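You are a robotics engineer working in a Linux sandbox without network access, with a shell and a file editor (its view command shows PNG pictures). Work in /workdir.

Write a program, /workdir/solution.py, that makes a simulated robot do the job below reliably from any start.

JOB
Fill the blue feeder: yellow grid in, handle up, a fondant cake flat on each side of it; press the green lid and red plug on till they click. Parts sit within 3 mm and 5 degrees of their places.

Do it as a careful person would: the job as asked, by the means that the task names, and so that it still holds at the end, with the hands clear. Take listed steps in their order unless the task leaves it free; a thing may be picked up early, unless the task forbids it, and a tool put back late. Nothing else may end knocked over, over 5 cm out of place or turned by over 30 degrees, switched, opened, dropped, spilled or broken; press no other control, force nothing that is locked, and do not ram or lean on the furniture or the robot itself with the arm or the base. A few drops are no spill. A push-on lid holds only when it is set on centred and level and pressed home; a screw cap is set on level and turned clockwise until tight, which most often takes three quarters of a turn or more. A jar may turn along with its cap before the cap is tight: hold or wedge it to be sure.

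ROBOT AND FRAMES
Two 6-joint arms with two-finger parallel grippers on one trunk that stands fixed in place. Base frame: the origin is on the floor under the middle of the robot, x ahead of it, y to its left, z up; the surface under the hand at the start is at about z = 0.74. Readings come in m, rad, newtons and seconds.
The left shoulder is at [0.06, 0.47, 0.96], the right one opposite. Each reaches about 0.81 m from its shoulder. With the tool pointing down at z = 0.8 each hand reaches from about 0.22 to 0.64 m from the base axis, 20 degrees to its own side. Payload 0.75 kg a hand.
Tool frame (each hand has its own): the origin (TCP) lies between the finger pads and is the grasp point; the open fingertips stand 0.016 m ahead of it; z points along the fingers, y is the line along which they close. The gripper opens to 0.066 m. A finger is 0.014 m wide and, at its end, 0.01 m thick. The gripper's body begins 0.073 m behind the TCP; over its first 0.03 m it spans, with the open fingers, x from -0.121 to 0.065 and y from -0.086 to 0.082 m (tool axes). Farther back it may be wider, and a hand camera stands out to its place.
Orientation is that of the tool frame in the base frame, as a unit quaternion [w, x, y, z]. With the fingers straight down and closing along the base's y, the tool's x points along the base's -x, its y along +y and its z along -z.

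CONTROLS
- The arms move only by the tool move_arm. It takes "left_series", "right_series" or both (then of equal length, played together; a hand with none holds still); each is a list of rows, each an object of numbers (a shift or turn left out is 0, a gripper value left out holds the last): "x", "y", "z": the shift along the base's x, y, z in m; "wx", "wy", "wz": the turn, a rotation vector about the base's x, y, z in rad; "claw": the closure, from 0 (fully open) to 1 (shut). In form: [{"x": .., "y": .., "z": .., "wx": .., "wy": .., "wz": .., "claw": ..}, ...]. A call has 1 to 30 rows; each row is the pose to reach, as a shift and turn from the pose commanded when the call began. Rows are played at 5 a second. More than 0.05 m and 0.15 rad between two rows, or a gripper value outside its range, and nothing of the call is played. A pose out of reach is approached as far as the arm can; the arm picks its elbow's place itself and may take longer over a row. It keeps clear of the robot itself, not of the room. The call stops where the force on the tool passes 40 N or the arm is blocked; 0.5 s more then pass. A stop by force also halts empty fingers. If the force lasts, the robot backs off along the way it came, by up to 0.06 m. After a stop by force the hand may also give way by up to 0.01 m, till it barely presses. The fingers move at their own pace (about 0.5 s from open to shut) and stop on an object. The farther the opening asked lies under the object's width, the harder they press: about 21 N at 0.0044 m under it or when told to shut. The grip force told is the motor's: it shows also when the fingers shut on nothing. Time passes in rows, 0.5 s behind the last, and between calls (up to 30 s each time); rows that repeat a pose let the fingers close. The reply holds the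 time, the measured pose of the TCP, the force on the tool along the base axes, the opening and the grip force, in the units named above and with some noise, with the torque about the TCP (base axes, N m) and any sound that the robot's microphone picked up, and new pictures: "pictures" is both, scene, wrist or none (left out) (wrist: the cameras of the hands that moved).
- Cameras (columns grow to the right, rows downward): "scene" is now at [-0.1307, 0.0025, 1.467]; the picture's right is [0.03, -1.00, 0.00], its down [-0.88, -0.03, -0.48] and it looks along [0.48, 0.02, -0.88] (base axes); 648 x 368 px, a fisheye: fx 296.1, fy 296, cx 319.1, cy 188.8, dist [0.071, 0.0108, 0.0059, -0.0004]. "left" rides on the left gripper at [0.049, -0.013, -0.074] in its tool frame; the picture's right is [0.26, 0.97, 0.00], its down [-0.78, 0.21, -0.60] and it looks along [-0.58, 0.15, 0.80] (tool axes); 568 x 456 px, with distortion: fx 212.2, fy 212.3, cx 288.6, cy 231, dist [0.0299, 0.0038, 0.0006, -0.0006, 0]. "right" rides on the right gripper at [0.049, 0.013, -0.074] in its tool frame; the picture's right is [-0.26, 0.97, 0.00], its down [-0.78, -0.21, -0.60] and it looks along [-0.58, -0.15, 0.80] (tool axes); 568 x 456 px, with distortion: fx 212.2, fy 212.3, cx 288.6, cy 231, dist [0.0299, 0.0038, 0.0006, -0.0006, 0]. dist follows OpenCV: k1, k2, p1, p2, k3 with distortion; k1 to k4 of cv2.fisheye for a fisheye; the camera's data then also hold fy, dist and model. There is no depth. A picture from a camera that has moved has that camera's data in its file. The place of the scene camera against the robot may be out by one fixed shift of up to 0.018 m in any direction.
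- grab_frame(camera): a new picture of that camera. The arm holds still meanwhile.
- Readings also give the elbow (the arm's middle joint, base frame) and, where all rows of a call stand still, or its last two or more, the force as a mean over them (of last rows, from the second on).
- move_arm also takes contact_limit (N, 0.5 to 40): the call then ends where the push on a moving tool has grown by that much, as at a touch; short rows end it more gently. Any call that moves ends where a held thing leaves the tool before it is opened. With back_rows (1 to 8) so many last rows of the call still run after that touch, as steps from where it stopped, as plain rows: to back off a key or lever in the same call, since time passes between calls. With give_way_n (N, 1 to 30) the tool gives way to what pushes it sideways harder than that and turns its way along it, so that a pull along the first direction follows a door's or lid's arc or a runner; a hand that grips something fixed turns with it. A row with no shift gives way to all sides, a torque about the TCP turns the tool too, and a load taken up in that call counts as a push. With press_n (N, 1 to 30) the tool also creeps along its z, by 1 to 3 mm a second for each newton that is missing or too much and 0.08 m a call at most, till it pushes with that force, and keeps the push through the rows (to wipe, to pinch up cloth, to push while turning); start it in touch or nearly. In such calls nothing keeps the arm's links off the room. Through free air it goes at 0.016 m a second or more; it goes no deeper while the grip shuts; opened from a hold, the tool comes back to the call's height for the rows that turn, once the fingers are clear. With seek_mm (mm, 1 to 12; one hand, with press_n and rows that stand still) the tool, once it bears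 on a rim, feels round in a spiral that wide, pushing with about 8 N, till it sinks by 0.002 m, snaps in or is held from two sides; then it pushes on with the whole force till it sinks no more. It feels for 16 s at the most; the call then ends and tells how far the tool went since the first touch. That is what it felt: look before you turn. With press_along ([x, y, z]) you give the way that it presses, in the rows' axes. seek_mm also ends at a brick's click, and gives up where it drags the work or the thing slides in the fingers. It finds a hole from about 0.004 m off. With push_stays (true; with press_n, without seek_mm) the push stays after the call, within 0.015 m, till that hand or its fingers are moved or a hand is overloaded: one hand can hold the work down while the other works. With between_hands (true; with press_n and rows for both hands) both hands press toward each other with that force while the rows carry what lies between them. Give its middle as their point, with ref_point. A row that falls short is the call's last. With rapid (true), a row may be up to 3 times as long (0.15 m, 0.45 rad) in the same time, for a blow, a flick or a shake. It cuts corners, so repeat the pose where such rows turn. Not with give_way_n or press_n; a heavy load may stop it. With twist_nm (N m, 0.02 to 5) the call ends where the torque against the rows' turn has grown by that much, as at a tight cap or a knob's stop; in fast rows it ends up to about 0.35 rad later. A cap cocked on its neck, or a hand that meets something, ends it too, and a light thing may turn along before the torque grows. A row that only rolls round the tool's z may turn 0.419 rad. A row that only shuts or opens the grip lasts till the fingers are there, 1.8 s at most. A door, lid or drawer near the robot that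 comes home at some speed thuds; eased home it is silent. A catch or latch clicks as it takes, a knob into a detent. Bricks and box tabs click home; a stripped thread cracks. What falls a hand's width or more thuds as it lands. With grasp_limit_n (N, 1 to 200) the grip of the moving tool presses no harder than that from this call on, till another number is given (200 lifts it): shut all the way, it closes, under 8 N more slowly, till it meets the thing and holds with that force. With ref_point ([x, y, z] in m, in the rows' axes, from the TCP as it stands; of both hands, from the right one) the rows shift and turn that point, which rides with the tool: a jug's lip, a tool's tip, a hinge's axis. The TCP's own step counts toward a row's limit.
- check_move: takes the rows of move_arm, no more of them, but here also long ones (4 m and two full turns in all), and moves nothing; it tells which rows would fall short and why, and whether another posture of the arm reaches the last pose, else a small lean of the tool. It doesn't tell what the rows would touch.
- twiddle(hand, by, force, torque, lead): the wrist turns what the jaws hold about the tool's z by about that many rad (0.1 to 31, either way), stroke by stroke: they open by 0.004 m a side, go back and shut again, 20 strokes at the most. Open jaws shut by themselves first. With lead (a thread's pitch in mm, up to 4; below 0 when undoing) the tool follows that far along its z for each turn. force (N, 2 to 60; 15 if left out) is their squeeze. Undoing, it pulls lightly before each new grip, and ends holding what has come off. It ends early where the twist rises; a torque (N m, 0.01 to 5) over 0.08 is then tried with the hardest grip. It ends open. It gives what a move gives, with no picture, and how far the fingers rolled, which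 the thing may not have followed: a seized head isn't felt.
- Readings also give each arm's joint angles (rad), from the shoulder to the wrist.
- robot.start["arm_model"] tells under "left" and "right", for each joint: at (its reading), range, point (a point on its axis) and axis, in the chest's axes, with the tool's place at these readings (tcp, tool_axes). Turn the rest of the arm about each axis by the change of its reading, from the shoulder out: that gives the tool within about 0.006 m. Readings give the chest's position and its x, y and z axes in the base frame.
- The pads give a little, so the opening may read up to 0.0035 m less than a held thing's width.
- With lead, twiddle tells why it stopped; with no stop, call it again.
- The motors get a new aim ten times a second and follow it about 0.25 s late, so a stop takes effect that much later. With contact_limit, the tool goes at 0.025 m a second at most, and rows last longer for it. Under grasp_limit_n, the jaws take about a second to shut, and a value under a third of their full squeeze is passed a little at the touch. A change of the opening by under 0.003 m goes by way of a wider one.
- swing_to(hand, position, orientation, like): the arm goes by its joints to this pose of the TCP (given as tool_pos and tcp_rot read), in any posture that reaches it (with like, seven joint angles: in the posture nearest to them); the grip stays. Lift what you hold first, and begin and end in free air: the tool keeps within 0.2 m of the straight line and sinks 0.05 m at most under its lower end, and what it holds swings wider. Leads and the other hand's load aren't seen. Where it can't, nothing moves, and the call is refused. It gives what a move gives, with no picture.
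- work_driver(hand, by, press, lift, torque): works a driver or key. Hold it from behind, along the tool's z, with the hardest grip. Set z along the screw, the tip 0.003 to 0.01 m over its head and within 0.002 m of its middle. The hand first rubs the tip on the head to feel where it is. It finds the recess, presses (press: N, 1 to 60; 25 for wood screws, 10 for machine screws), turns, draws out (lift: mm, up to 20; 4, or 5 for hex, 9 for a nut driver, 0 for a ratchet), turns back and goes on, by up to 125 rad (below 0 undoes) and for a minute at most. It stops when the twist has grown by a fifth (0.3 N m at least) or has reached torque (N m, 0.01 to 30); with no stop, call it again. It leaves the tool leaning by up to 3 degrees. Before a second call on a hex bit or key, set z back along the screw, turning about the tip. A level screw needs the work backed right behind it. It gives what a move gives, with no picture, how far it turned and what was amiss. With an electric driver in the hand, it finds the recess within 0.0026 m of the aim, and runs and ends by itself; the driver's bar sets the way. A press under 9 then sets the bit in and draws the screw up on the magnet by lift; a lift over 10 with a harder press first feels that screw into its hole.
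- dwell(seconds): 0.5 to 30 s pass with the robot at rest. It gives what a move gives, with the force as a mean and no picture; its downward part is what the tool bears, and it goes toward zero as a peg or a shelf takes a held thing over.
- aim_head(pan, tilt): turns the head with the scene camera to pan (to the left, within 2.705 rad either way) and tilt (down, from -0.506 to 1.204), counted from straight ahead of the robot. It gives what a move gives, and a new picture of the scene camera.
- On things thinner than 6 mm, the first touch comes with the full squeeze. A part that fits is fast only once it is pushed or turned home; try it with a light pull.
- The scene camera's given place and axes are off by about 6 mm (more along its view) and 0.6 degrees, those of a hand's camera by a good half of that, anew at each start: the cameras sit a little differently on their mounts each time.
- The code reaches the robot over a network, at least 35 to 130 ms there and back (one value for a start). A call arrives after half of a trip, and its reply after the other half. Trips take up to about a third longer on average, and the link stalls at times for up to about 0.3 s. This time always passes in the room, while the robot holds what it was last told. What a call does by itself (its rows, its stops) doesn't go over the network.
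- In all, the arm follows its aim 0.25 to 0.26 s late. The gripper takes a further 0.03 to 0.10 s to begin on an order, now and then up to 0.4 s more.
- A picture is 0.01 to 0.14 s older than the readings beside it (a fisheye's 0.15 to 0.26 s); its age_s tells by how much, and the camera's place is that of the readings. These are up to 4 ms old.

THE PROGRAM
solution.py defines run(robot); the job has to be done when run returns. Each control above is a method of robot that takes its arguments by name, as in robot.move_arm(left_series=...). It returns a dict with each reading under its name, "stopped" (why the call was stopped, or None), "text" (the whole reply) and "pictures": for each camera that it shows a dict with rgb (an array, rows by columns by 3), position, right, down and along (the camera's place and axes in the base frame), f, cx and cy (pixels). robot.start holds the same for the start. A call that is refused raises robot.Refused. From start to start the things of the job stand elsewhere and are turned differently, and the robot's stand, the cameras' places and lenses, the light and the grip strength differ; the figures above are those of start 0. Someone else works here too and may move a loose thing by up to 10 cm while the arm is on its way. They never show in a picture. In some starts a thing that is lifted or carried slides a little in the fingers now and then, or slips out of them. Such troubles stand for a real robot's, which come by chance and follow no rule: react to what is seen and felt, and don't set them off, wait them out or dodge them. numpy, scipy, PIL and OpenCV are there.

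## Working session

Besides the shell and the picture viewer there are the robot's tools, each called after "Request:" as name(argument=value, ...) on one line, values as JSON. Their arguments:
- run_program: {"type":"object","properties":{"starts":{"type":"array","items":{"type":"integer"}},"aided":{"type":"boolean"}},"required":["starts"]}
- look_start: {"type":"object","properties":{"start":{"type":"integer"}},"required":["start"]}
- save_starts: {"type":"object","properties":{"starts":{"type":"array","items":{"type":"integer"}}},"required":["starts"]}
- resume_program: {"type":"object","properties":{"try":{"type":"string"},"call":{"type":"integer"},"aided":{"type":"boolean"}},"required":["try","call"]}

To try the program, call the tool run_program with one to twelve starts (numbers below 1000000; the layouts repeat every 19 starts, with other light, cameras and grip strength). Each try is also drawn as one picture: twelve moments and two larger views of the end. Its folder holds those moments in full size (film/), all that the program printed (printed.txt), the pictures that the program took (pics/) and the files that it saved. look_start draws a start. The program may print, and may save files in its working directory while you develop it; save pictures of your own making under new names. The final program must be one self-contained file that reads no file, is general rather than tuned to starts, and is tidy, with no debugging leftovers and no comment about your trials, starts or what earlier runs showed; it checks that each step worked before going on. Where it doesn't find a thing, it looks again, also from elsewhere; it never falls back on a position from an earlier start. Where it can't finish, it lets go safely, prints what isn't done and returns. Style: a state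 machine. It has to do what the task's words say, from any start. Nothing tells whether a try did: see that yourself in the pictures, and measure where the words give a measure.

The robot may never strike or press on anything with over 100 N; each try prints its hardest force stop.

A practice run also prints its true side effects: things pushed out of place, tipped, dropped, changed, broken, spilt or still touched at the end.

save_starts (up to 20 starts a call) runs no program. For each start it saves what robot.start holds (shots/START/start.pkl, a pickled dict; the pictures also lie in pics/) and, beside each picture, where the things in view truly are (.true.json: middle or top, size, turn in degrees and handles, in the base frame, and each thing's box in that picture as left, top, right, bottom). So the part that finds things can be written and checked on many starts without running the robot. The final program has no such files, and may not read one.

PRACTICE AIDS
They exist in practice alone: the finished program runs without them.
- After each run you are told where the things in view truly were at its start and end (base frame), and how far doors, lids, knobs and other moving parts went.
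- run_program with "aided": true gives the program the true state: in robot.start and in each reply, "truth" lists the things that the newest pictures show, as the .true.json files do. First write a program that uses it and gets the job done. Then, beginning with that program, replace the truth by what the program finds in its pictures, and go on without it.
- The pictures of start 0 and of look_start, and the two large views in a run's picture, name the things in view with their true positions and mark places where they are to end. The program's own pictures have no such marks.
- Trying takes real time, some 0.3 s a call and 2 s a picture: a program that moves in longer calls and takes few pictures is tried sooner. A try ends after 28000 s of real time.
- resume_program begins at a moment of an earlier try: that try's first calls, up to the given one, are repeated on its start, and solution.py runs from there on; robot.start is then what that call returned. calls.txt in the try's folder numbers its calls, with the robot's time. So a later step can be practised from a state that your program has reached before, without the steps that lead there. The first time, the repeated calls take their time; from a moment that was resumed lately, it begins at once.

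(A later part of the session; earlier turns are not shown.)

Request:
run_program(starts=[214,216,230,231,233,236,243,246], aided=true)

```text
start 214: the program ran to its end; ended at 423 s after 235 calls; force stops 0; side effects: none; picture: runs/041_start214/film.png
truly, at the start (base frame, m): fondant feeder middle [0.478, 0.01, 0.767], turned -98.0 degrees; bee grid middle [0.492, 0.149, 0.762], turned -90.0 degrees; fondant cake middle [0.557, 0.332, 0.759], turned 92.0 degrees; fondant cake middle [0.458, 0.385, 0.759], turned 77.0 degrees; feeder lid middle [0.447, -0.153, 0.754], turned -92.0 degrees; vent plug middle [0.588, -0.132, 0.751], turned 100.0 degrees; marker pen middle [0.63, 0.08, 0.749], turned -82.0 degrees; kitchen scale middle [0.44, -0.385, 0.749], turned -90.0 degrees; silicone spatula middle [0.66, 0.31, 0.746], turned -86.0 degrees; kitchen scale tare button middle [0.364, -0.44, 0.759], slid to -0.0 (shut 0.0, open 0.002)
truly, at the end (base frame, m): fondant feeder middle [0.478, 0.009, 0.767], turned -98.0 degrees; feeder lid middle [0.478, 0.009, 0.8], turned -99.0 degrees; vent plug middle [0.478, 0.009, 0.817], turned 121.0 degrees; kitchen scale tare button middle [0.364, -0.44, 0.759], slid to -0.0 (shut 0.0, open 0.002); kitchen scale middle [0.44, -0.385, 0.749], turned -90.0 degrees; wire bow middle [0.648, 0.65, 0.75], turned -90.0 degrees
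truly, parts that move: kitchen scale tare button slides from 0 (shut) to 2 (open) mm: -0 at the start, -0 to -0 on the way, -0 at the end; opened carton front flap turns from 0 (shut) to 150 (open) degrees: -0 at the start, -0 to -0 on the way, -0 at the end; opened carton left flap turns from 0 (shut) to 150 (open) degrees: -0 at the start, -0 to -0 on the way, -0 at the end
The feeder is filled and shut.
t 422.5  grid [0.3 0.3 0.6 -0.1 -0.3 0.2] TRUE 0.0 0.0 z767 yaw0 feeder [477, 10, 767];  first cake [0.0 1.1 -0.3 0.1 0.0 -0.2] TRUE 0.4 1.9 z766 yaw0 feeder [479, 10, 767];  first cake [-0.1 0.7 -0.3 0.0 0.0 -0.1] TRUE 0.5 0.9 z766 yaw0 feeder [479, 10, 767];  second cake [1.4 0.4 -0.2 0.0 0.1 -0.4] TRUE 0.2 1.2 z766 yaw-1 feeder [479, 10, 767];  review [] [0.8 0.4 -0.3 0.0 -0.0 -0.1] 0.65;  lid [0.4 -0.1 0.7 -0.1 -0.3 -0.2] TRUE 0.0 0.0 z800 yaw-1 feeder [478, 10, 767];  plug [-0.0 -0.3 -0.9 0.0 -0.3 0.0] TRUE 0.0 0.0 z817 yaw39 feeder [478, 9, 800]

start 216: the program ran to its end; ended at 479 s after 249 calls; force stops 0; side effects: none; picture: runs/041_start216/film.png
truly, at the start (base frame, m): fondant feeder middle [0.438, 0.093, 0.767], turned -94.0 degrees; bee grid middle [0.52, 0.274, 0.762], turned -99.0 degrees; fondant cake middle [0.374, 0.357, 0.759], turned 3.0 degrees; fondant cake middle [0.516, 0.387, 0.759], turned 10.0 degrees; feeder lid middle [0.432, -0.049, 0.754], turned -92.0 degrees; vent plug middle [0.412, -0.159, 0.751], turned 69.0 degrees; kitchen scale middle [0.44, -0.285, 0.749], turned -90.0 degrees; kitchen scale tare button middle [0.364, -0.34, 0.759], slid to -0.0 (shut 0.0, open 0.002); marker pen middle [0.63, 0.18, 0.749], turned -82.0 degrees; silicone spatula middle [0.66, 0.41, 0.746], turned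 -86.0 degrees
truly, at the end (base frame, m): fondant feeder middle [0.437, 0.093, 0.767], turned -94.0 degrees; feeder lid middle [0.437, 0.093, 0.8], turned -95.0 degrees; vent plug middle [0.437, 0.093, 0.817], turned -26.0 degrees; kitchen scale tare button middle [0.364, -0.34, 0.759], slid to -0.0 (shut 0.0, open 0.002); kitchen scale middle [0.44, -0.285, 0.749], turned -90.0 degrees; wire bow middle [0.648, 0.75, 0.75], turned -90.0 degrees; silicone spatula middle [0.66, 0.41, 0.746], turned -86.0 degrees
truly, parts that move: kitchen scale tare button slides from 0 (shut) to 2 (open) mm: -0 at the start, -0 to -0 on the way, -0 at the end; opened carton front flap turns from 0 (shut) to 150 (open) degrees: -0 at the start, -0 to -0 on the way, -0 at the end; opened carton left flap turns from 0 (shut) to 150 (open) degrees: -0 at the start, -0 to -0 on the way, -0 at the end
approach: the grid isn't where it was
The feeder is filled and shut.
t 478.9  grid [1.4 0.7 0.8 -0.2 0.0 -0.1] TRUE 0.9 1.1 z767 yaw0 feeder [437, 93, 767];  second cake [-0.2 0.5 -0.1 -0.0 -0.0 0.1] TRUE 0.8 0.6 z766 yaw0 feeder [437, 93, 767];  first cake [-2.7 -2.1 -0.1 -0.0 0.0 -1.6] TRUE -2.7 -1.8 z766 yaw-1 feeder [437, 93, 767];  first cake [0.1 -0.3 -0.0 -0.0 0.0 -1.1] TRUE 1.2 0.5 z766 yaw-1 feeder [437, 93, 767];  review [] [0.0 0.8 -0.2 0.0 -0.1 0.2] 0.69;  lid [-0.7 0.1 0.6 -0.2 0.1 -0.5] TRUE 0.0 0.0 z800 yaw-1 feeder [438, 93, 767];  plug [0.0 -0.4 -1.0 -0.1 -0.2 0.0] TRUE 0.0 0.0 z817 yaw68 feeder [437, 93, 800]

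start 230: the program ran to its end; ended at 402 s after 235 calls; force stops 0; side effects: none; picture: runs/041_start230/film.png
truly, at the start (base frame, m): fondant feeder middle [0.5, -0.001, 0.767], turned -91.0 degrees; bee grid middle [0.572, 0.157, 0.762], turned -96.0 degrees; fondant cake middle [0.409, 0.276, 0.759], turned -93.0 degrees; fondant cake middle [0.62, 0.396, 0.759], turned -77.0 degrees; feeder lid middle [0.485, -0.141, 0.754], turned -91.0 degrees; vent plug middle [0.613, -0.123, 0.751], turned 53.0 degrees; kitchen scale middle [0.49, -0.385, 0.749], turned -90.0 degrees; marker pen middle [0.68, 0.08, 0.749], turned -82.0 degrees; kitchen scale tare button middle [0.414, -0.44, 0.759], slid to -0.0 (shut 0.0, open 0.002); silicone spatula middle [0.71, 0.31, 0.746], turned -86.0 degrees
truly, at the end (base frame, m): fondant feeder middle [0.5, 0.0, 0.767], turned -90.0 degrees; feeder lid middle [0.5, 0.0, 0.8], turned -90.0 degrees; vent plug middle [0.5, 0.0, 0.817], turned 64.0 degrees; kitchen scale tare button middle [0.414, -0.44, 0.759], slid to -0.0 (shut 0.0, open 0.002); kitchen scale middle [0.49, -0.385, 0.749], turned -90.0 degrees; wire bow middle [0.698, 0.65, 0.75], turned -90.0 degrees
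truly, parts that move: kitchen scale tare button slides from 0 (shut) to 2 (open) mm: -0 at the start, -0 to -0 on the way, -0 at the end; opened carton front flap turns from 0 (shut) to 150 (open) degrees: -0 at the start, -0 to -0 on the way, -0 at the end; opened carton left flap turns from 0 (shut) to 150 (open) degrees: -0 at the start, -0 to -0 on the way, -0 at the end
The feeder is filled and shut.
t 402.5  grid [0.5 0.1 0.6 -0.1 0.2 -0.1] TRUE 1.0 -0.0 z767 yaw0 feeder [500, 0, 767];  first cake [0.6 1.0 -0.1 -0.0 -0.0 -0.3] TRUE -0.0 0.5 z766 yaw-1 feeder [500, 0, 767];  second cake [-1.4 -0.4 -0.1 -0.0 0.0 -0.8] TRUE 0.0 -1.5 z766 yaw-1 feeder [500, 0, 767];  second cake [-1.4 -0.4 -0.1 -0.0 0.1 -0.6] TRUE 0.0 -1.5 z766 yaw-1 feeder [500, 0, 767];  review [] [0.4 1.0 -0.2 0.0 0.0 -0.0] 0.97;  lid [-0.2 0.3 0.1 0.4 0.5 0.7] TRUE 0.0 0.0 z800 yaw0 feeder [499, 0, 767];  plug [0.2 -0.4 -0.8 0.1 -0.3 0.0] TRUE 0.0 0.0 z817 yaw-26 feeder [500, 0, 800]

start 231: the program ran to its end; ended at 456 s after 248 calls; force stops 1, the hardest at 40 N; side effects: none; picture: runs/041_start231/film.png
truly, at the start (base frame, m): fondant feeder middle [0.383, -0.11, 0.767], turned -90.0 degrees; bee grid middle [0.432, 0.067, 0.762], turned 0.0 degrees; fondant cake middle [0.394, 0.173, 0.759], turned 2.0 degrees; fondant cake middle [0.399, 0.311, 0.759], turned -171.0 degrees; feeder lid middle [0.382, -0.25, 0.754], turned -93.0 degrees; vent plug middle [0.46, -0.363, 0.751], turned -169.0 degrees; kitchen scale middle [0.39, -0.485, 0.749], turned -90.0 degrees; kitchen scale tare button middle [0.314, -0.54, 0.759], slid to -0.0 (shut 0.0, open 0.002); bottom wax paper sheet middle [0.662, -0.347, 0.74]; middle wax paper sheet middle [0.663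, -0.345, 0.741]; top wax paper sheet middle [0.664, -0.343, 0.741]; marker pen middle [0.58, -0.02, 0.749], turned -82.0 degrees; silicone spatula middle [0.61, 0.21, 0.746], turned -86.0 degrees; yellow-ended wooden block middle [0.769, -0.472, 0.797], turned -135.0 degrees; plain wooden block middle [0.772, -0.487, 0.759], turned -137.0 degrees
truly, at the end (base frame, m): fondant feeder middle [0.381, -0.105, 0.767], turned -89.0 degrees; feeder lid middle [0.381, -0.105, 0.8], turned -88.0 degrees; vent plug middle [0.381, -0.105, 0.817], turned -137.0 degrees; kitchen scale tare button middle [0.314, -0.54, 0.759], slid to -0.0 (shut 0.0, open 0.002); kitchen scale middle [0.39, -0.485, 0.749], turned -90.0 degrees; wire bow middle [0.598, 0.55, 0.75], turned -90.0 degrees; bottom wax paper sheet middle [0.662, -0.347, 0.74]
truly, parts that move: kitchen scale tare button slides from 0 (shut) to 2 (open) mm: -0 at the start, -0 to -0 on the way, -0 at the end; opened carton front flap turns from 0 (shut) to 150 (open) degrees: -0 at the start, -0 to -0 on the way, -0 at the end; opened carton left flap turns from 0 (shut) to 150 (open) degrees: -0 at the start, -0 to -0 on the way, -0 at the end
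lower: the grid has caught on the feeder
align: stopped in row 3 (left hand): the force on the tool passed its limit at 40 N (the readings are from after the stop); the commanded pose is now the measured one
carry: stopped in row 6 (left hand): the held thing left the tool; the commanded pose is now the measured one
The feeder is filled and shut.
t 456.4  grid [0.6 -0.4 0.6 0.1 0.0 -0.1] TRUE 1.0 -1.0 z767 yaw0 feeder [383, -110, 767];  first cake [-1.0 -0.0 -0.2 -0.0 -0.0 -0.3] TRUE -0.0 -0.5 z766 yaw0 feeder [383, -110, 767];  second cake [-1.8 -7.0 -0.3 -0.0 0.1 -1.7] TRUE -0.6 -7.5 z766 yaw-2 feeder [381, -104, 767];  second cake [-1.5 0.2 -0.2 0.0 -0.1 -0.6] TRUE -0.4 0.5 z766 yaw0 feeder [381, -104, 767];  review [] [-1.0 0.2 -0.4 0.0 0.0 -0.1] 0.69;  lid [0.1 -0.3 1.0 0.3 -0.3 0.1] TRUE 0.0 0.0 z800 yaw1 feeder [381, -105, 767];  plug [-0.4 -0.3 -0.8 -0.1 0.2 -0.0] TRUE 0.0 0.0 z817 yaw-49 feeder [381, -105, 800]

start 233: the program ran to its end; ended at 405 s after 218 calls; force stops 0; side effects: none; picture: runs/041_start233/film.png
truly, at the start (base frame, m): fondant feeder middle [0.478, 0.01, 0.767], turned -98.0 degrees; bee grid middle [0.492, 0.149, 0.762], turned -90.0 degrees; fondant cake middle [0.557, 0.332, 0.759], turned 92.0 degrees; fondant cake middle [0.458, 0.385, 0.759], turned 77.0 degrees; feeder lid middle [0.447, -0.153, 0.754], turned -92.0 degrees; vent plug middle [0.588, -0.132, 0.751], turned 100.0 degrees
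truly, at the end (base frame, m): fondant feeder middle [0.476, 0.009, 0.767], turned -98.0 degrees; feeder lid middle [0.476, 0.009, 0.8], turned -98.0 degrees; vent plug middle [0.476, 0.009, 0.817], turned 123.0 degrees; kitchen scale tare button middle [0.364, -0.44, 0.759], slid to -0.0 (shut 0.0, open 0.002); kitchen scale middle [0.44, -0.385, 0.749], turned -90.0 degrees; wire bow middle [0.648, 0.65, 0.75], turned -90.0 degrees
truly, parts that move: kitchen scale tare button slides from 0 (shut) to 2 (open) mm: -0 at the start, -0 to -0 on the way, -0 at the end; opened carton front flap turns from 0 (shut) to 150 (open) degrees: -0 at the start, -0 to -0 on the way, -0 at the end; opened carton left flap turns from 0 (shut) to 150 (open) degrees: -0 at the start, -0 to -0 on the way, -0 at the end
The feeder is filled and shut.
t 405.0  grid [0.0 0.1 0.7 -0.1 -0.3 0.2] TRUE -1.0 -0.1 z767 yaw1 feeder [476, 10, 767];  first cake [-0.4 0.0 -0.1 0.1 -0.0 0.1] TRUE -1.3 -0.4 z766 yaw0 feeder [476, 10, 767];  second cake [1.7 0.1 -0.1 -0.0 -0.0 -0.3] TRUE 0.4 0.2 z766 yaw0 feeder [476, 10, 767];  second cake [0.1 0.4 -0.2 0.0 -0.1 -0.2] TRUE -1.8 1.0 z766 yaw0 feeder [476, 10, 767];  review [] [0.2 -0.5 -0.2 0.1 -0.1 -0.1] 0.46;  lid [0.2 -0.1 0.6 -0.1 -0.2 -0.1] TRUE 0.0 0.0 z800 yaw0 feeder [476, 9, 767];  plug [0.2 -0.3 -0.7 -0.0 -0.3 0.0] TRUE 0.0 0.0 z817 yaw41 feeder [476, 9, 800]

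start 236: the program ran to its end; ended at 390 s after 221 calls; force stops 0; side effects: none; picture: runs/041_start236/film.png
truly, at the start (base frame, m): fondant feeder middle [0.515, 0.052, 0.767], turned -95.0 degrees; bee grid middle [0.49, 0.234, 0.762], turned -89.0 degrees; fondant cake middle [0.624, 0.274, 0.759], turned 81.0 degrees; fondant cake middle [0.536, 0.387, 0.759], turned -176.0 degrees; feeder lid middle [0.501, -0.106, 0.754], turned -88.0 degrees; vent plug middle [0.611, -0.113, 0.751], turned 104.0 degrees; kitchen scale middle [0.49, -0.335, 0.749], turned -90.0 degrees; kitchen scale tare button middle [0.414, -0.39, 0.759], slid to -0.0 (shut 0.0, open 0.002); marker pen middle [0.68, 0.13, 0.749], turned -82.0 degrees
truly, at the end (base frame, m): fondant feeder middle [0.515, 0.049, 0.767], turned -94.0 degrees; feeder lid middle [0.515, 0.049, 0.8], turned -94.0 degrees; vent plug middle [0.515, 0.049, 0.817], turned 90.0 degrees; kitchen scale tare button middle [0.414, -0.39, 0.759], slid to -0.0 (shut 0.0, open 0.002); kitchen scale middle [0.49, -0.335, 0.749], turned -90.0 degrees; wire bow middle [0.698, 0.7, 0.75], turned -90.0 degrees
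truly, parts that move: kitchen scale tare button slides from 0 (shut) to 2 (open) mm: -0 at the start, -0 to -0 on the way, -0 at the end; opened carton front flap turns from 0 (shut) to 150 (open) degrees: -0 at the start, -0 to -0 on the way, -0 at the end; opened carton left flap turns from 0 (shut) to 150 (open) degrees: -0 at the start, -0 to -0 on the way, -0 at the end
The feeder is filled and shut.
t 389.5  grid [-0.9 -1.0 0.9 0.0 -0.3 -0.0] TRUE -0.9 -1.1 z767 yaw0 feeder [514, 51, 767];  second cake [-0.5 0.6 -0.4 0.0 -0.1 -1.0] TRUE -0.8 0.6 z766 yaw-1 feeder [514, 51, 767];  first cake [0.7 1.5 -0.4 0.0 0.1 -0.4] TRUE 0.6 1.4 z766 yaw0 feeder [514, 51, 767];  first cake [-0.5 -1.1 -0.4 0.1 0.2 -0.0] TRUE -1.2 -0.7 z766 yaw1 feeder [515, 51, 767];  review [] [-0.4 0.3 -0.6 -0.1 -0.1 -0.7] 0.42;  lid [0.1 -0.0 0.2 -0.4 -0.3 0.3] TRUE 0.0 0.0 z800 yaw0 feeder [515, 50, 767];  plug [-0.1 0.1 -1.0 -0.3 0.2 0.0] TRUE 0.0 0.0 z817 yaw4 feeder [515, 49, 800]

start 243: the program ran to its end; ended at 487 s after 281 calls; force stops 0; side effects: none; picture: runs/041_start243/film.png
truly, at the start (base frame, m): fondant feeder middle [0.377, -0.095, 0.767], turned -101.0 degrees; bee grid middle [0.439, 0.058, 0.762], turned -99.0 degrees; fondant cake middle [0.309, 0.18, 0.759], turned -70.0 degrees; fondant cake middle [0.486, 0.186, 0.759], turned -43.0 degrees; feeder lid middle [0.364, -0.249, 0.754], turned -87.0 degrees; vent plug middle [0.367, -0.351, 0.751], turned 56.0 degrees; marker pen middle [0.58, -0.02, 0.749], turned -82.0 degrees; silicone spatula middle [0.61, 0.21, 0.746], turned -86.0 degrees; kitchen scale middle [0.39, -0.485, 0.749], turned -90.0 degrees; kitchen scale tare button middle [0.314, -0.54, 0.759], slid to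 -0.0 (shut 0.0, open 0.002)
truly, at the end (base frame, m): fondant feeder middle [0.378, -0.095, 0.767], turned -101.0 degrees; feeder lid middle [0.378, -0.095, 0.8], turned -101.0 degrees; vent plug middle [0.378, -0.095, 0.817], turned -48.0 degrees; kitchen scale tare button middle [0.314, -0.54, 0.759], slid to -0.0 (shut 0.0, open 0.002); kitchen scale middle [0.39, -0.485, 0.749], turned -90.0 degrees; wire bow middle [0.598, 0.55, 0.75], turned -90.0 degrees; bottom wax paper sheet middle [0.662, -0.347, 0.74]; middle wax paper sheet middle [0.663, -0.345, 0.741]
truly, parts that move: kitchen scale tare button slides from 0 (shut) to 2 (open) mm: -0 at the start, -0 to -0 on the way, -0 at the end; opened carton front flap turns from 0 (shut) to 150 (open) degrees: -0 at the start, -0 to -0 on the way, -0 at the end; opened carton left flap turns from 0 (shut) to 150 (open) degrees: -0 at the start, -0 to -0 on the way, -0 at the end
reach: the plug isn't where it was
The feeder is filled and shut.
t 486.5  grid [0.8 1.0 0.8 0.1 -0.2 -0.2] TRUE 0.8 1.2 z767 yaw0 feeder [378, -96, 767];  second cake [-0.0 -2.9 -0.2 0.0 0.0 -0.3] TRUE 0.5 -2.9 z766 yaw0 feeder [378, -96, 767];  second cake [0.7 0.5 -0.2 0.0 0.0 0.3] TRUE 0.8 1.2 z766 yaw0 feeder [378, -96, 767];  first cake [0.1 -1.5 -0.3 -0.0 -0.0 -0.1] TRUE -1.0 -0.3 z766 yaw0 feeder [378, -96, 767];  first cake [-0.4 0.7 -0.3 -0.0 0.0 -0.2] TRUE -1.3 1.7 z766 yaw0 feeder [378, -96, 767];  review [] [1.0 0.5 -0.3 0.0 -0.0 0.4] 0.84;  lid [0.1 0.8 1.8 -0.3 -0.2 -0.1] TRUE 0.0 0.0 z800 yaw0 feeder [379, -95, 767];  plug [0.2 0.2 -0.9 0.1 0.0 -0.0] TRUE 0.0 0.0 z817 yaw54 feeder [378, -95, 800]

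start 246: the program ran to its end; ended at 584 s after 323 calls; force stops 1, the hardest at 40 N; side effects: none; picture: runs/041_start246/film.png
truly, at the start (base frame, m): fondant feeder middle [0.527, 0.041, 0.767], turned -91.0 degrees; bee grid middle [0.537, 0.226, 0.762], turned 178.0 degrees; fondant cake middle [0.406, 0.268, 0.759], turned -109.0 degrees; fondant cake middle [0.549, 0.363, 0.759], turned 85.0 degrees; feeder lid middle [0.482, -0.099, 0.754], turned -92.0 degrees; vent plug middle [0.473, -0.208, 0.751], turned 14.0 degrees; kitchen scale middle [0.49, -0.335, 0.749], turned -90.0 degrees; kitchen scale tare button middle [0.414, -0.39, 0.759], slid to -0.0 (shut 0.0, open 0.002)
truly, at the end (base frame, m): fondant feeder middle [0.527, 0.039, 0.767], turned -91.0 degrees; feeder lid middle [0.527, 0.039, 0.8], turned -91.0 degrees; vent plug middle [0.527, 0.039, 0.817], turned 124.0 degrees; kitchen scale tare button middle [0.414, -0.39, 0.759], slid to -0.0 (shut 0.0, open 0.002); kitchen scale middle [0.49, -0.335, 0.749], turned -90.0 degrees; wire bow middle [0.698, 0.7, 0.75], turned -90.0 degrees
truly, parts that move: kitchen scale tare button slides from 0 (shut) to 2 (open) mm: -0 at the start, -0 to -0 on the way, -0 at the end; opened carton front flap turns from 0 (shut) to 150 (open) degrees: -0 at the start, -0 to -0 on the way, -0 at the end; opened carton left flap turns from 0 (shut) to 150 (open) degrees: -0 at the start, -0 to -0 on the way, -0 at the end
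align: stopped in row 3 (left hand): the force on the tool passed its limit at 40 N (the readings are from after the stop); the commanded pose is now the measured one
grasp: stopped in row 6 (right hand): the held thing left the tool; the commanded pose is now the measured one
The feeder is filled and shut.
t 583.6  grid [-0.5 0.4 1.5 -0.3 -0.7 -0.1] TRUE -0.0 1.0 z767 yaw0 feeder [527, 39, 767];  second cake [0.9 1.2 -0.2 0.0 -0.0 -0.6] TRUE 1.4 1.5 z766 yaw0 feeder [527, 39, 767];  second cake [0.3 0.6 -0.2 -0.0 -0.0 -0.4] TRUE 0.4 0.5 z766 yaw0 feeder [527, 39, 767];  first cake [1.6 -1.6 -0.0 -0.1 -0.0 -0.4] TRUE 0.6 -1.5 z766 yaw0 feeder [527, 39, 767];  first cake [1.0 -1.5 -0.1 -0.0 0.1 -0.5] TRUE 0.6 -1.5 z766 yaw0 feeder [527, 39, 767];  first cake [1.1 -1.5 0.0 -0.1 -0.0 -0.4] TRUE 0.6 -1.5 z766 yaw-0 feeder [527, 39, 767];  first cake [0.0 0.6 -0.1 -0.0 0.1 -0.8] TRUE -0.5 0.5 z766 yaw-1 feeder [527, 39, 767];  review [] [0.9 0.5 -0.4 -0.1 -0.1 -0.8] 0.8;  lid [0.7 0.2 1.1 -0.5 -0.7 -0.0] TRUE 0.0 0.0 z800 yaw0 feeder [527, 40, 767];  plug [0.2 -0.0 -0.8 -0.2 -0.2 0.0] TRUE 0.0 0.0 z817 yaw35 feeder [527, 39, 800]
```

```bash
cd /workdir; cat dev/q.py; grep -n -B14 -A6 "TROUBLE" runs/041_start231/trace.txt | cut -c1-220 | head -90
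```

```text
exec(open('/workdir/dev/lib.py').read())
log=pickle.load(open(f'runs/{sys.argv[1]}/log.pkl','rb')); side=sys.argv[4]
for i in range(int(sys.argv[2]),int(sys.argv[3])+1):
    n,kw,r,ex=log[i]; rows=kw.get(side+'_series') or []
    print(i,n,len(rows),'t%.1f'%r['t'],'F',r[side+'_contact_force'],'p',r[side+'_tool_pos'],'q',np.array(r[side+'_joint angles'])[[0,1,3,4,5,6]],'w',r[side+'_width'],{k:round(v,4) for k,v in rows[-1].items()} if rows and '-r' in sys.argv else '')
18- 21 == carry grid
19- 23    see r:feed 0.81/339/3  s:feed 0.81/223/3  l:feed 0.89/41/3
20- 27    see l:grid 0.93/339/6  r:grid 0.95/203/3  r:feed 0.92/222/2  s:grid 0.79/97/1  s:feed 0.82/87/0  l:feed 0.74/23/-1
21- 27    offset [1.0 -0.0 70.9 -2.0 0.5 1.0] in hand [-0.4 -0.1 -0.8 0.6 -0.5 -0.1] TRUE 1.0 1.0 z837 yaw1 feeder [383, -110, 767]
22- 27 == align grid
23- 34    steer 1.6/5 2.3/1 2.0/1 4.7/6 1.3/4 1.0/2 1.0/1 [-0.1 0.7 1.1 -0.5 0.0 0.2]
24- 35    see l:grid 0.95/354/1  r:grid 0.89/164/1  r:feed 0.95/192/2  s:grid 0.72/93/2  s:feed 0.81/69/0  l:feed 0.16/16/-1
25- 35    offset [0.1 -0.9 56.7 -0.2 -0.8 0.3] in hand [-0.4 -0.1 -0.8 0.6 -0.5 -0.1] TRUE -1.0 -1.0 z822 yaw1 feeder [383, -110, 767]
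26- 35 == lower grid
27- 41    steer 1.3/17 2.0/11 1.7/11 3.3/8 0.7/8 1.7/4 0.4/1 [0.0 -0.2 0.6 -0.9 -0.5 -0.2]
28- 42    see l:grid 0.86/291/1  r:grid 0.87/108/1  r:feed 0.92/225/3  s:grid 0.90/74/1  s:feed 0.90/106/6  l:feed 0.72/127/5
29- 42    offset [-0.5 -0.4 40.3 0.6 -0.5 -0.4] in hand [-0.7 -0.1 -0.8 0.7 -0.5 -0.1] TRUE -1.0 0.0 z806 yaw0 feeder [383, -110, 767]
30- 44    see l:grid 0.80/209/0  r:grid 0.90/56/1  r:feed 0.94/253/5  s:grid 0.68/41/0  s:feed 0.76/132/1  l:feed 0.83/95/3
31- 44    offset [0.5 0.0 7.3 0.6 -0.8 0.1] in hand [-0.6 -0.1 -0.8 0.5 -0.4 -0.1] TRUE 0.0 0.0 z773 yaw0 feeder [383, -111, 767]
32: 44 TROUBLE the grid has caught on the feeder
33- 44 == recover grid
34- 46    see l:grid 0.96/352/0
35- 46 == carry grid
36- 48    see r:feed 0.92/359/12  s:feed 0.80/114/5  l:feed -
37- 50    see l:grid 0.96/328/0  r:grid 0.81/181/2  r:feed 0.95/231/5  s:grid 0.80/101/3  s:feed 0.85/76/1  l:feed 0.77/30/1
38- 50    offset [-2.7 -2.9 70.0 -0.3 0.2 -0.3] in hand [-0.3 -0.1 -0.9 0.7 -0.4 -0.1] TRUE -2.0 -3.0 z837 yaw0 feeder [382, -109, 767]
--
91-128    see l:seco 0.85/96/2
92-131    steer 1.5/15 1.7/10 0.3/5 0.3/1 [-0.4 -0.1 1.4 -0.5 -1.0 -0.1]
93-132    see l:seco 0.87/109/0
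94-132    grip error [-0.2 -0.4 1.1 -0.5 -1.2 -0.0]
95-132 == grasp second cake
96-133    width 0.0414
97-135    see l:seco 0.91/95/1
98-135    in hand [0.2 -0.1 1.5 0.3 -1.7 -0.3]
99-135 == carry second cake
100-137    see r:feed 0.80/220/8  s:feed 0.65/148/3  l:feed 0.82/25/-1
101-140    see l:seco 0.79/83/58  r:seco 0.75/90/3  r:feed 0.95/190/2  s:seco 0.86/82/0  s:feed 0.71/118/12  l:feed 0.69/40/1
102-140    offset [1.7 3.9 61.5 -0.2 2.5 0.1] in hand [1.8 -0.4 5.9 0.8 -2.5 -0.6] TRUE 2.0 4.5 z827 yaw0 feeder [383, -110, 767]
103-140 == align second cake
104-141    TEXT stopped in row 3 (left hand): the force on the tool passed its limit at 40 N (the readings are from after the stop); the commanded pose is now the measured one
105:141 TROUBLE stopped in row 3 (left hand): the force on the tool passed its limit at 40 N (the readings are from after the stop); the commanded pose is now the measured one
106-141 == recover second cake
107-143    see l:seco 0.77/86/0
108-143 == carry second cake
109-144    see r:feed 0.87/180/159  s:feed 0.59/114/3  l:feed 0.75/31/0
110-145    TEXT stopped in row 6 (left hand): the held thing left the tool; the commanded pose is now the measured one
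111:145 TROUBLE stopped in row 6 (left hand): the held thing left the tool; the commanded pose is now the measured one
112-145 == recover second cake
113-145 == locate second cake
114-147    see r:feed 0.89/221/1  s:feed 0.66/143/1  l:feed 0.76/98/1
115-148    see second cake[409.1 -99.2 7.4 0.0 -0.0 90.1]0.97  second cake[409.1 -100.2 7.5 0.0 -0.0 90.1]0.98  second cake[408.4 -98.7 7.4 0.0 -0.0 90.1]1.16  second cake[413.9 -100.4 8.4 -6.1 -8.0 89.6]0.77  second cak
116-148    searched ['left', 'right', 'scene'] missing [] EST [408. -99. 766.] tilt 0 TRUE [(350, -105, 766, 0), (405, -103, 766, 0)]
117-148 == check second cake
```

```bash
cd /workdir; grep -n -B14 -A8 "TROUBLE" runs/041_start246/trace.txt | cut -c1-220 | head -70
```

```text
82-113    see l:firs 0.78/83/3
83-117    steer 0.9/16 0.1/12 0.4/8 1.1/3 0.8/-0 [0.5 -1.0 -0.1 -1.4 -0.4 -0.1]
84-118    see l:firs 0.85/84/2
85-118    grip error [0.6 -1.0 -0.2 -1.7 -0.5 0.1]
86-118 == grasp first cake
87-119    width 0.0414
88-121    see l:firs 0.80/75/3
89-121    in hand [-1.4 0.3 0.8 -0.3 -1.8 0.8]
90-121 == carry first cake
91-123    see r:feed 0.91/271/1  s:feed 0.96/236/1  l:feed -
92-127    see l:firs 0.71/77/2  r:firs 0.87/127/2  r:feed 0.84/209/1  s:firs 0.67/63/2  s:feed 0.93/173/1  l:feed 0.90/50/4
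93-127    offset [-1.4 -2.3 65.5 2.6 -2.2 0.1] in hand [-1.6 0.8 0.9 -0.6 -1.7 0.8] TRUE -1.4 -2.5 z831 yaw0 feeder [527, 39, 767]
94-127 == align first cake
95-128    TEXT stopped in row 3 (left hand): the force on the tool passed its limit at 40 N (the readings are from after the stop); the commanded pose is now the measured one
96:128 TROUBLE stopped in row 3 (left hand): the force on the tool passed its limit at 40 N (the readings are from after the stop); the commanded pose is now the measured one
97-128 == recover first cake
98-130    see l:firs 0.65/64/0
99-130 == carry first cake
100-131    see r:feed 0.83/239/3  s:feed 0.95/231/2  l:feed 0.88/41/0
101-133    see l:firs 0.76/66/0  r:firs 0.87/126/2  r:feed 0.86/224/1  s:firs 0.84/84/1  s:feed 0.91/174/1  l:feed 0.90/51/3
102-133    offset [-1.4 2.5 75.0 -0.2 -0.1 -0.3] in hand [-1.7 1.0 0.8 -0.8 -1.3 0.8] TRUE -0.5 2.5 z840 yaw0 feeder [527, 39, 767]
103-133 == align first cake
104-141    steer 1.8/21 0.1/18 0.4/15 0.4/15 0.7/15 0.5/11 0.3/7 0.2/2 0.3/0 [-0.3 0.2 0.5 0.1 -1.1 0.2]
--
141-212    see r:seco 0.65/55/0  s:seco 0.76/42/0  l:seco 0.80/49/6
142-212 FINAL offset review [] [0.9 0.5 -0.4 -0.1 -0.1 -0.8] 0.8
143-212 == choose first cake
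144-212 plan lid right 14.1 tilt 45 skew 0 seating 0
145-212 == approach lid
146-216    see r:lid 0.82/181/3
147-216 == reach lid
148-218    see r:lid 0.86/197/1
149-224    steer 0.9/25 1.4/22 0.6/17 0.4/13 0.4/9 0.3/6 0.1/1 [-0.2 0.1 1.1 -0.1 0.1 0.1]
150-225    see r:lid 0.87/188/1
151-225    grip error [-0.4 -0.1 1.2 -0.1 0.1 0.0]
152-225 == grasp lid
153-226    width 0.0366
154-227    TEXT stopped in row 6 (right hand): the held thing left the tool; the commanded pose is now the measured one
155:227 TROUBLE stopped in row 6 (right hand): the held thing left the tool; the commanded pose is now the measured one
156-227 == recover lid
157-228 == locate lid
158-230    see r:feed 0.86/197/2  s:feed 0.90/201/0  l:feed 0.93/135/2
159-231    see lid[486.8 -93.0 0.0 -0.3 0.0 86.1]1.54  lid[495.5 -61.6 13.2 2.9 60.0 -167.7]0.18  lid[473.1 -108.0 17.2 -3.1 0.5 84.6]0.29  lid[486.0 -79.6 5.7 31.6 -34.6 85.8]0.25  lid[485.8 -93.5 0.0 -0.3 0.0 86.0]1.54
160-231    searched ['left', 'right', 'scene'] missing [] EST [487. -93. 754.] tilt 0 TRUE [(480, -100, 754, 0)]
161-231 == choose lid
162-231 plan lid right 14.2 tilt 45 skew 0 seating 0
163-231 == approach lid
```

```bash
cd /workdir; python3 dev/q.py 041_start231 136 145 left -r; echo; python3 dev/q.py 041_start246 122 134 left -r; cat dev/p5_arm.py; cat dev/t29.py
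```

```text
136 move_arm 0 t227.4 F [6.8, -1.9, -8.0] p [0.4022, 0.3097, 0.8152] q [ 0.28  0.72  1.48  0.3   1.57 -2.75] w 0.0414 
137 move_arm 1 t228.2 F [6.5, -1.9, -8.0] p [0.4022, 0.3097, 0.8153] q [ 0.28  0.72  1.48  0.3   1.57 -2.75] w 0.0414 {'z': 0.0}
138 move_arm 30 t235.7 F [-12.3, 12.5, -2.0] p [0.4468, -0.0456, 0.8744] q [ 0.81  0.9   0.87  0.44  1.02 -1.1 ] w 0.0417 {'x': 0.045, 'y': -0.3579, 'z': 0.0589, 'wx': 0.0, 'wy': -0.1395, 'wz': 1.2213}
139 move_arm 7 t237.7 F [1.9, -2.4, 0.0] p [0.4207, -0.1096, 0.8608] q [ 0.91  1.02  0.7   0.46  0.94 -0.78] w 0.0417 {'x': -0.029, 'y': -0.0608, 'z': -0.0129, 'wx': -0.0923, 'wy': 0.1306, 'wz': 0.2019}
140 move_arm 1 t238.9 F [1.0, -2.8, 0.4] p [0.4207, -0.1096, 0.8605] q [ 0.91  1.02  0.7   0.46  0.94 -0.78] w 0.0417 {'z': 0.0}
141 move_arm 3 t241.3 F [-10.8, 12.8, -1.5] p [0.4109, -0.0998, 0.8264] q [ 0.91  1.01  0.83  0.51  0.87 -0.84] w 0.0417 {'x': -0.0004, 'y': 0.007, 'z': 0.0162, 'wx': -0.0535, 'wy': -0.0202, 'wz': 0.0019}
142 move_arm 12 t244.2 F [3.0, -3.4, -8.4] p [0.4112, -0.1034, 0.9067] q [ 0.91  0.97  0.63  0.44  1.09 -0.72] w 0.0417 {'x': 0.0002, 'y': -0.0012, 'z': 0.0993, 'wx': -0.0151, 'wy': -0.011, 'wz': -0.0061}
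143 move_arm 1 t245.0 F [2.5, -4.0, -7.3] p [0.4113, -0.1035, 0.9072] q [ 0.91  0.97  0.63  0.44  1.09 -0.72] w 0.0417 {'z': 0.0}
144 move_arm 1 t246.5 F [2.9, -4.7, -6.7] p [0.4113, -0.1038, 0.9082] q [ 0.91  0.97  0.63  0.44  1.09 -0.72] w 0.0417 {'z': 0.0}
145 move_arm 7 t249.0 F [-11.7, 15.0, -0.2] p [0.4131, -0.1019, 0.8956] q [ 0.91  0.91  0.81  0.48  0.93 -0.79] w 0.0003 {'x': 0.0049, 'y': 0.0055, 'z': -0.037, 'wx': -0.0456, 'wy': -0.031, 'wz': 0.0359}

122 move_arm 0 t235.9 F [4.2, -4.8, -8.4] p [0.4027, 0.2598, 0.8152] q [ 0.86  0.65  1.68 -0.7   1.32  2.48] w 0.0414 
123 move_arm 1 t236.7 F [3.8, -5.2, -7.7] p [0.4027, 0.2598, 0.8154] q [ 0.86  0.65  1.68 -0.7   1.32  2.48] w 0.0414 {'z': 0.0}
124 move_arm 30 t244.3 F [-0.1, -0.9, -7.7] p [0.4582, 0.1385, 0.8604] q [ 0.71  0.68  1.23 -0.03  1.24  0.8 ] w 0.0414 {'x': 0.0586, 'y': -0.1228, 'z': 0.0585, 'wx': -0.411, 'wy': 0.6202, 'wz': -1.1401}
125 move_arm 30 t250.9 F [-18.3, 10.6, -0.4] p [0.543, 0.0459, 0.8618] q [ 0.56  1.03  0.67  0.59  1.22 -0.92] w 0.0414 {'x': 0.0829, 'y': -0.0905, 'z': -0.0107, 'wx': -0.5013, 'wy': -0.3698, 'wz': -1.374}
126 move_arm 7 t252.9 F [-19.4, 10.5, -0.6] p [0.5596, 0.0392, 0.8541] q [ 0.53  1.11  0.57  0.68  1.2  -1.19] w 0.0414 {'x': 0.0159, 'y': -0.007, 'z': -0.0078, 'wx': -0.1053, 'wy': -0.1474, 'wz': -0.1703}
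127 move_arm 1 t254.0 F [-18.2, 10.8, -0.9] p [0.5597, 0.0392, 0.8542] q [ 0.53  1.11  0.57  0.68  1.2  -1.19] w 0.0414 {'z': 0.0}
128 move_arm 3 t256.6 F [-9.4, 5.2, -0.8] p [0.5494, 0.0448, 0.8195] q [ 0.53  1.09  0.74  0.74  1.11 -1.3 ] w 0.0414 {'x': -0.0043, 'y': 0.003, 'z': 0.012, 'wx': -0.0467, 'wy': -0.0565, 'wz': -0.0039}
129 move_arm 12 t259.6 F [0.8, 0.2, -7.7] p [0.5524, 0.044, 0.8943] q [ 0.53  1.03  0.59  0.68  1.26 -1.15] w 0.0414 {'x': 0.0016, 'y': -0.0003, 'z': 0.0953, 'wx': -0.0084, 'wy': -0.0198, 'wz': 0.0048}
130 move_arm 1 t260.4 F [1.0, -0.4, -9.3] p [0.5524, 0.044, 0.895] q [ 0.53  1.03  0.59  0.68  1.26 -1.15] w 0.0414 {'z': 0.0}
131 move_arm 1 t261.8 F [1.7, -2.0, -7.8] p [0.5526, 0.044, 0.896] q [ 0.53  1.03  0.59  0.68  1.26 -1.15] w 0.0414 {'z': 0.0}
132 move_arm 6 t264.4 F [22.7, -13.3, -7.0] p [0.5527, 0.0412, 0.863] q [ 0.53  1.01  0.77  0.75  1.1  -1.31] w 0.0414 {'x': 0.0023, 'y': -0.0021, 'z': -0.0351, 'wx': -0.0459, 'wy': -0.047, 'wz': 0.0028}
133 move_arm 1 t265.5 F [21.2, -11.7, -6.3] p [0.5527, 0.0413, 0.8633] q [ 0.53  1.01  0.77  0.75  1.1  -1.31] w 0.0414 {'z': 0.0}
134 move_arm 1 t267.6 F [6.9, -4.2, -1.3] p [0.5546, 0.0422, 0.8605] q [ 0.53  1.    0.78  0.75  1.08 -1.32] w 0.0414 {'x': -0.0002, 'y': 0.0023, 'z': -0.0195, 'wx': 0.0195, 'wy': 0.0103, 'wz': 0.0026}

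# ------------------------------------------------------------------ arms

SIDES = ('left', 'right')
PAD = pose((3.6 * MM, 0, 9.5 * MM))  # the hand's frame, between the pads 6 mm behind the fingertips, in the tool's
FINGERTIPS = np.array([(-7, 0, 6), (7, 0, 6)]) * MM  # the corners of a fingertip, in the hand's frame
PLAY = np.array([3.0, 16.0, 9.0, 4.0, 6.0, 4.0]) * 1e-3  # how far friction lets each joint trail its command
STIFFNESS = np.array([225.0, 165.0, 285.0, 60.0, 150.0, 15.0])  # N m a rad
BACKLASH = np.array([1.0, 1.5, 2.0, 4.0, 5.0, 4.0]) * 1e-3  # how far each joint may be from its reading after a move
DRIFT = np.array([1.5, 2.5, 3.0, 4.0, 4.0, 4.0]) * 1e-3  # how far that may change over a rad of travel
WAIST, SHOULDER = np.eye(6)[:2]
OPEN = 0.066


def other(side):
    return SIDES[side == 'left']


def nominal_mount(side):
    sign = 1 if side == 'left' else -1
    axes = np.c_[[0.26 * sign, 0.97, 0], [-0.78, 0.21 * sign, -0.6], [-0.58, 0.15 * sign, 0.8]]
    return inverse(PAD) @ pose((0.049, -0.013 * sign, -0.074), orthonormal(axes))


def calibrate_mount(view, side, opening):
    """The hand camera's pose in the hand's frame, from the outlines of the open fingers. None if they don't show."""
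    points, tangents, outward = [], [], []
    for sign in (-1, 1):
        inner = opening / MM / 2 + 0.35
        lines = (((5, inner + 1.7, 5.7), (0.266, 0.253, -1), np.linspace(3, 24, 12), (1, 1, 0)),
                 ((0, inner, 5.7), (1, 0, 0), np.linspace(-2.4, 2.4, 6), (0, -1, 1)),
                 ((-5, inner, 5.7), (-0.266, 0.057, -1), np.linspace(3, 36, 12), (-1, -1, 0)))
        for start, direction, steps, out in lines:
            for step in steps:
                points.append((start + step * np.array(direction)) * [1, sign, 1] * MM)
                tangents.append(np.array(direction) * [1, sign, 1])
                outward.append(np.array(out) * [1, sign, 1])
    points, tangents, outward = map(np.array, (points, tangents, outward))
    place = prior = inverse(nominal_mount(side))
    for reach in (26, 24, 16, 8, 4, 2):
        pixels = view.project(apply(place, points))
        normals = unit(view.project(apply(place, points + tangents * 1e-4)) - pixels)[:, ::-1] * [1, -1]
        normals *= np.sign((normals * (view.project(apply(place, points + outward * 1e-4)) - pixels)).sum(1))[:, None]
        offsets, weights, _ = find_edges(view, 'black', pixels, normals, np.full(len(points), OUTLINE), reach)
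        place, _, _, misses = fit_pose(view, place, prior, variances(6, 0.3), points,
                                       pixels + normals * offsets[:, None], normals, weights * 3, reach)
    return inverse(place) if ((weights > 0.5) & (np.abs(misses) < 0.7)).sum() > 0.75 * len(points) else None


class Arm:
    """One arm's kinematics and its latest readings."""

    JOINTS = [0, 1, 3, 4, 5, 6]

    def __init__(self, side, start):
        model = start['arm_model'][side]
        chest = pose(start['chest position'], orthonormal(np.array(start['chest axes']).T))
        self.side = side
        self.rest = np.array(model['at'])[self.JOINTS]
        self.limits = np.array(model['range'])[self.JOINTS]
        self.points = apply(chest, model['point'])[self.JOINTS]
        self.axes = unit(np.array(model['axis'])[self.JOINTS] @ chest[:3, :3].T)
        self.tool = chest @ pose(model['tcp'], orthonormal(np.array(model['tool_axes']).T))
        self.shoulder = self.points[1]
        self.play = np.zeros(6)  # how far the command is ahead of the readings
        self.ways = np.zeros(6)  # which way each joint was last driven
        self.read(start)

    def read(self, reply):
        """Takes the joints from the tool's pose, which is read more finely than they are."""
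        w, *xyz = reply[f'{self.side}_tcp_rot']
        fine = self.solve(pose(reply[f'{self.side}_tool_pos'], Rotation.from_quat([*xyz, w]).as_matrix()))
        coarse = np.array(reply[f'{self.side}_joint angles'])[self.JOINTS]
        self.joints = fine if fine is not None and np.abs(fine - coarse).max() < 0.03 else coarse
        self.opening = reply[f'{self.side}_width']

    def forward(self, joints):
        rotation, shift = np.eye(3), np.zeros(3)
        for axis, point, change in zip(self.axes, self.points, joints - self.rest):
            step = turn(axis * change)
            shift, rotation = shift + rotation @ (point - step @ point), rotation @ step
        return pose(shift, rotation) @ self.tool

    def slopes(self, place):
        """How a pose that rides on the hand shifts and turns with each joint, one column a joint."""
        mount = inverse(self.forward(self.joints)) @ place
        return np.array([difference(self.forward(self.joints + step) @ mount, place) / 1e-5
                         for step in np.eye(6) * 1e-5]).T

    def elbow(self, joints):
        waist, lift = self.axes[:2] * (joints - self.rest)[:2, None]
        return self.shoulder + turn(waist) @ turn(lift) @ (self.points[2] - self.shoulder)

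    def wrist(self, tool):
        return apply(tool @ inverse(self.tool), self.points[4])

    def solve(self, tool):
        """The joints for a pose of the tool, elbow up and wrist bent down; None beyond the arm's length."""
        waist, lift, bend, twist, pitch, roll = self.axes
        upper, fore = self.points[2] - self.shoulder, self.points[4] - self.points[2]
        goal = self.wrist(tool) - self.shoulder
        cosine = (goal @ goal - upper @ upper - fore @ fore) / (2 * np.linalg.norm(upper) * np.linalg.norm(fore))
        if abs(cosine) > 0.995:
            return None
        change = np.zeros(6)
        change[0] = angle_about(waist, upper + fore, goal)
        change[2] = np.arccos(cosine) - angle_about(bend, upper, fore)
        change[1] = angle_about(lift, upper + turn(bend * change[2]) @ fore, turn(-waist * change[0]) @ goal)
        arm = turn(waist * change[0]) @ turn(lift * change[1]) @ turn(bend * change[2])
        remaining = arm.T @ tool[:3, :3] @ self.tool[:3, :3].T
        change[4] = np.arccos(np.clip(twist @ remaining @ roll, -1, 1)) - angle_about(pitch, twist, roll)
        change[3] = angle_about(twist, turn(pitch * change[4]) @ roll, remaining @ roll)
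        remaining = turn(-pitch * change[4]) @ turn(-twist * change[3]) @ remaining
        change[5] = angle_about(roll, pitch, remaining @ pitch)
        return wrapped(self.rest + change)

exec(open('/workdir/dev/lib.py').read())
# balls drawn over the scene picture; gaps along calls
log=pickle.load(open(f'runs/{sys.argv[1]}/log.pkl','rb')); i=int(sys.argv[2])
B=restore(log,i); B.lost=log[i][3]['lost']; P=Planner(B)
ims=[]
for c,p in log[i][2]['pictures'].items():
    v=View(p); s=3 if c=='scene' else 1.5; im=draw(v,[],s,.55)
    for h,col in (('left',(255,0,0)),('right',(0,255,0))):
        if h==c: continue
        b=P.balls(h,B.arms[h].joints,B.arms[h].opening); q=apply(inverse(B.camera(c)),b[:,:3])
        for u,r,z in zip(v.project(q),b[:,3],np.linalg.norm(q,axis=1)): cv2.circle(im,tuple((u*s).astype(int)),int(r/z*v.focal[0]*s)+1,col,1)
    if c=='scene': im=im[150:834,550:1402]
    ims.append(lab(im,c))
montage(ims,'my/a.png',2)
for j in range(i,int(sys.argv[3])+1):
    for a in B.arms.values(): a.read(log[j][2])
    L,R=(P.balls(h,B.arms[h].joints) for h in SIDES)
    D=np.linalg.norm(L[:,None,:3]-R[:,:3],axis=2)-L[:,3:]-R[:,3]; k=np.unravel_index(D.argmin(),D.shape); print(j,round(D.min()*1e3),k,L[k[0]]*1e3,R[k[1]]*1e3)
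```

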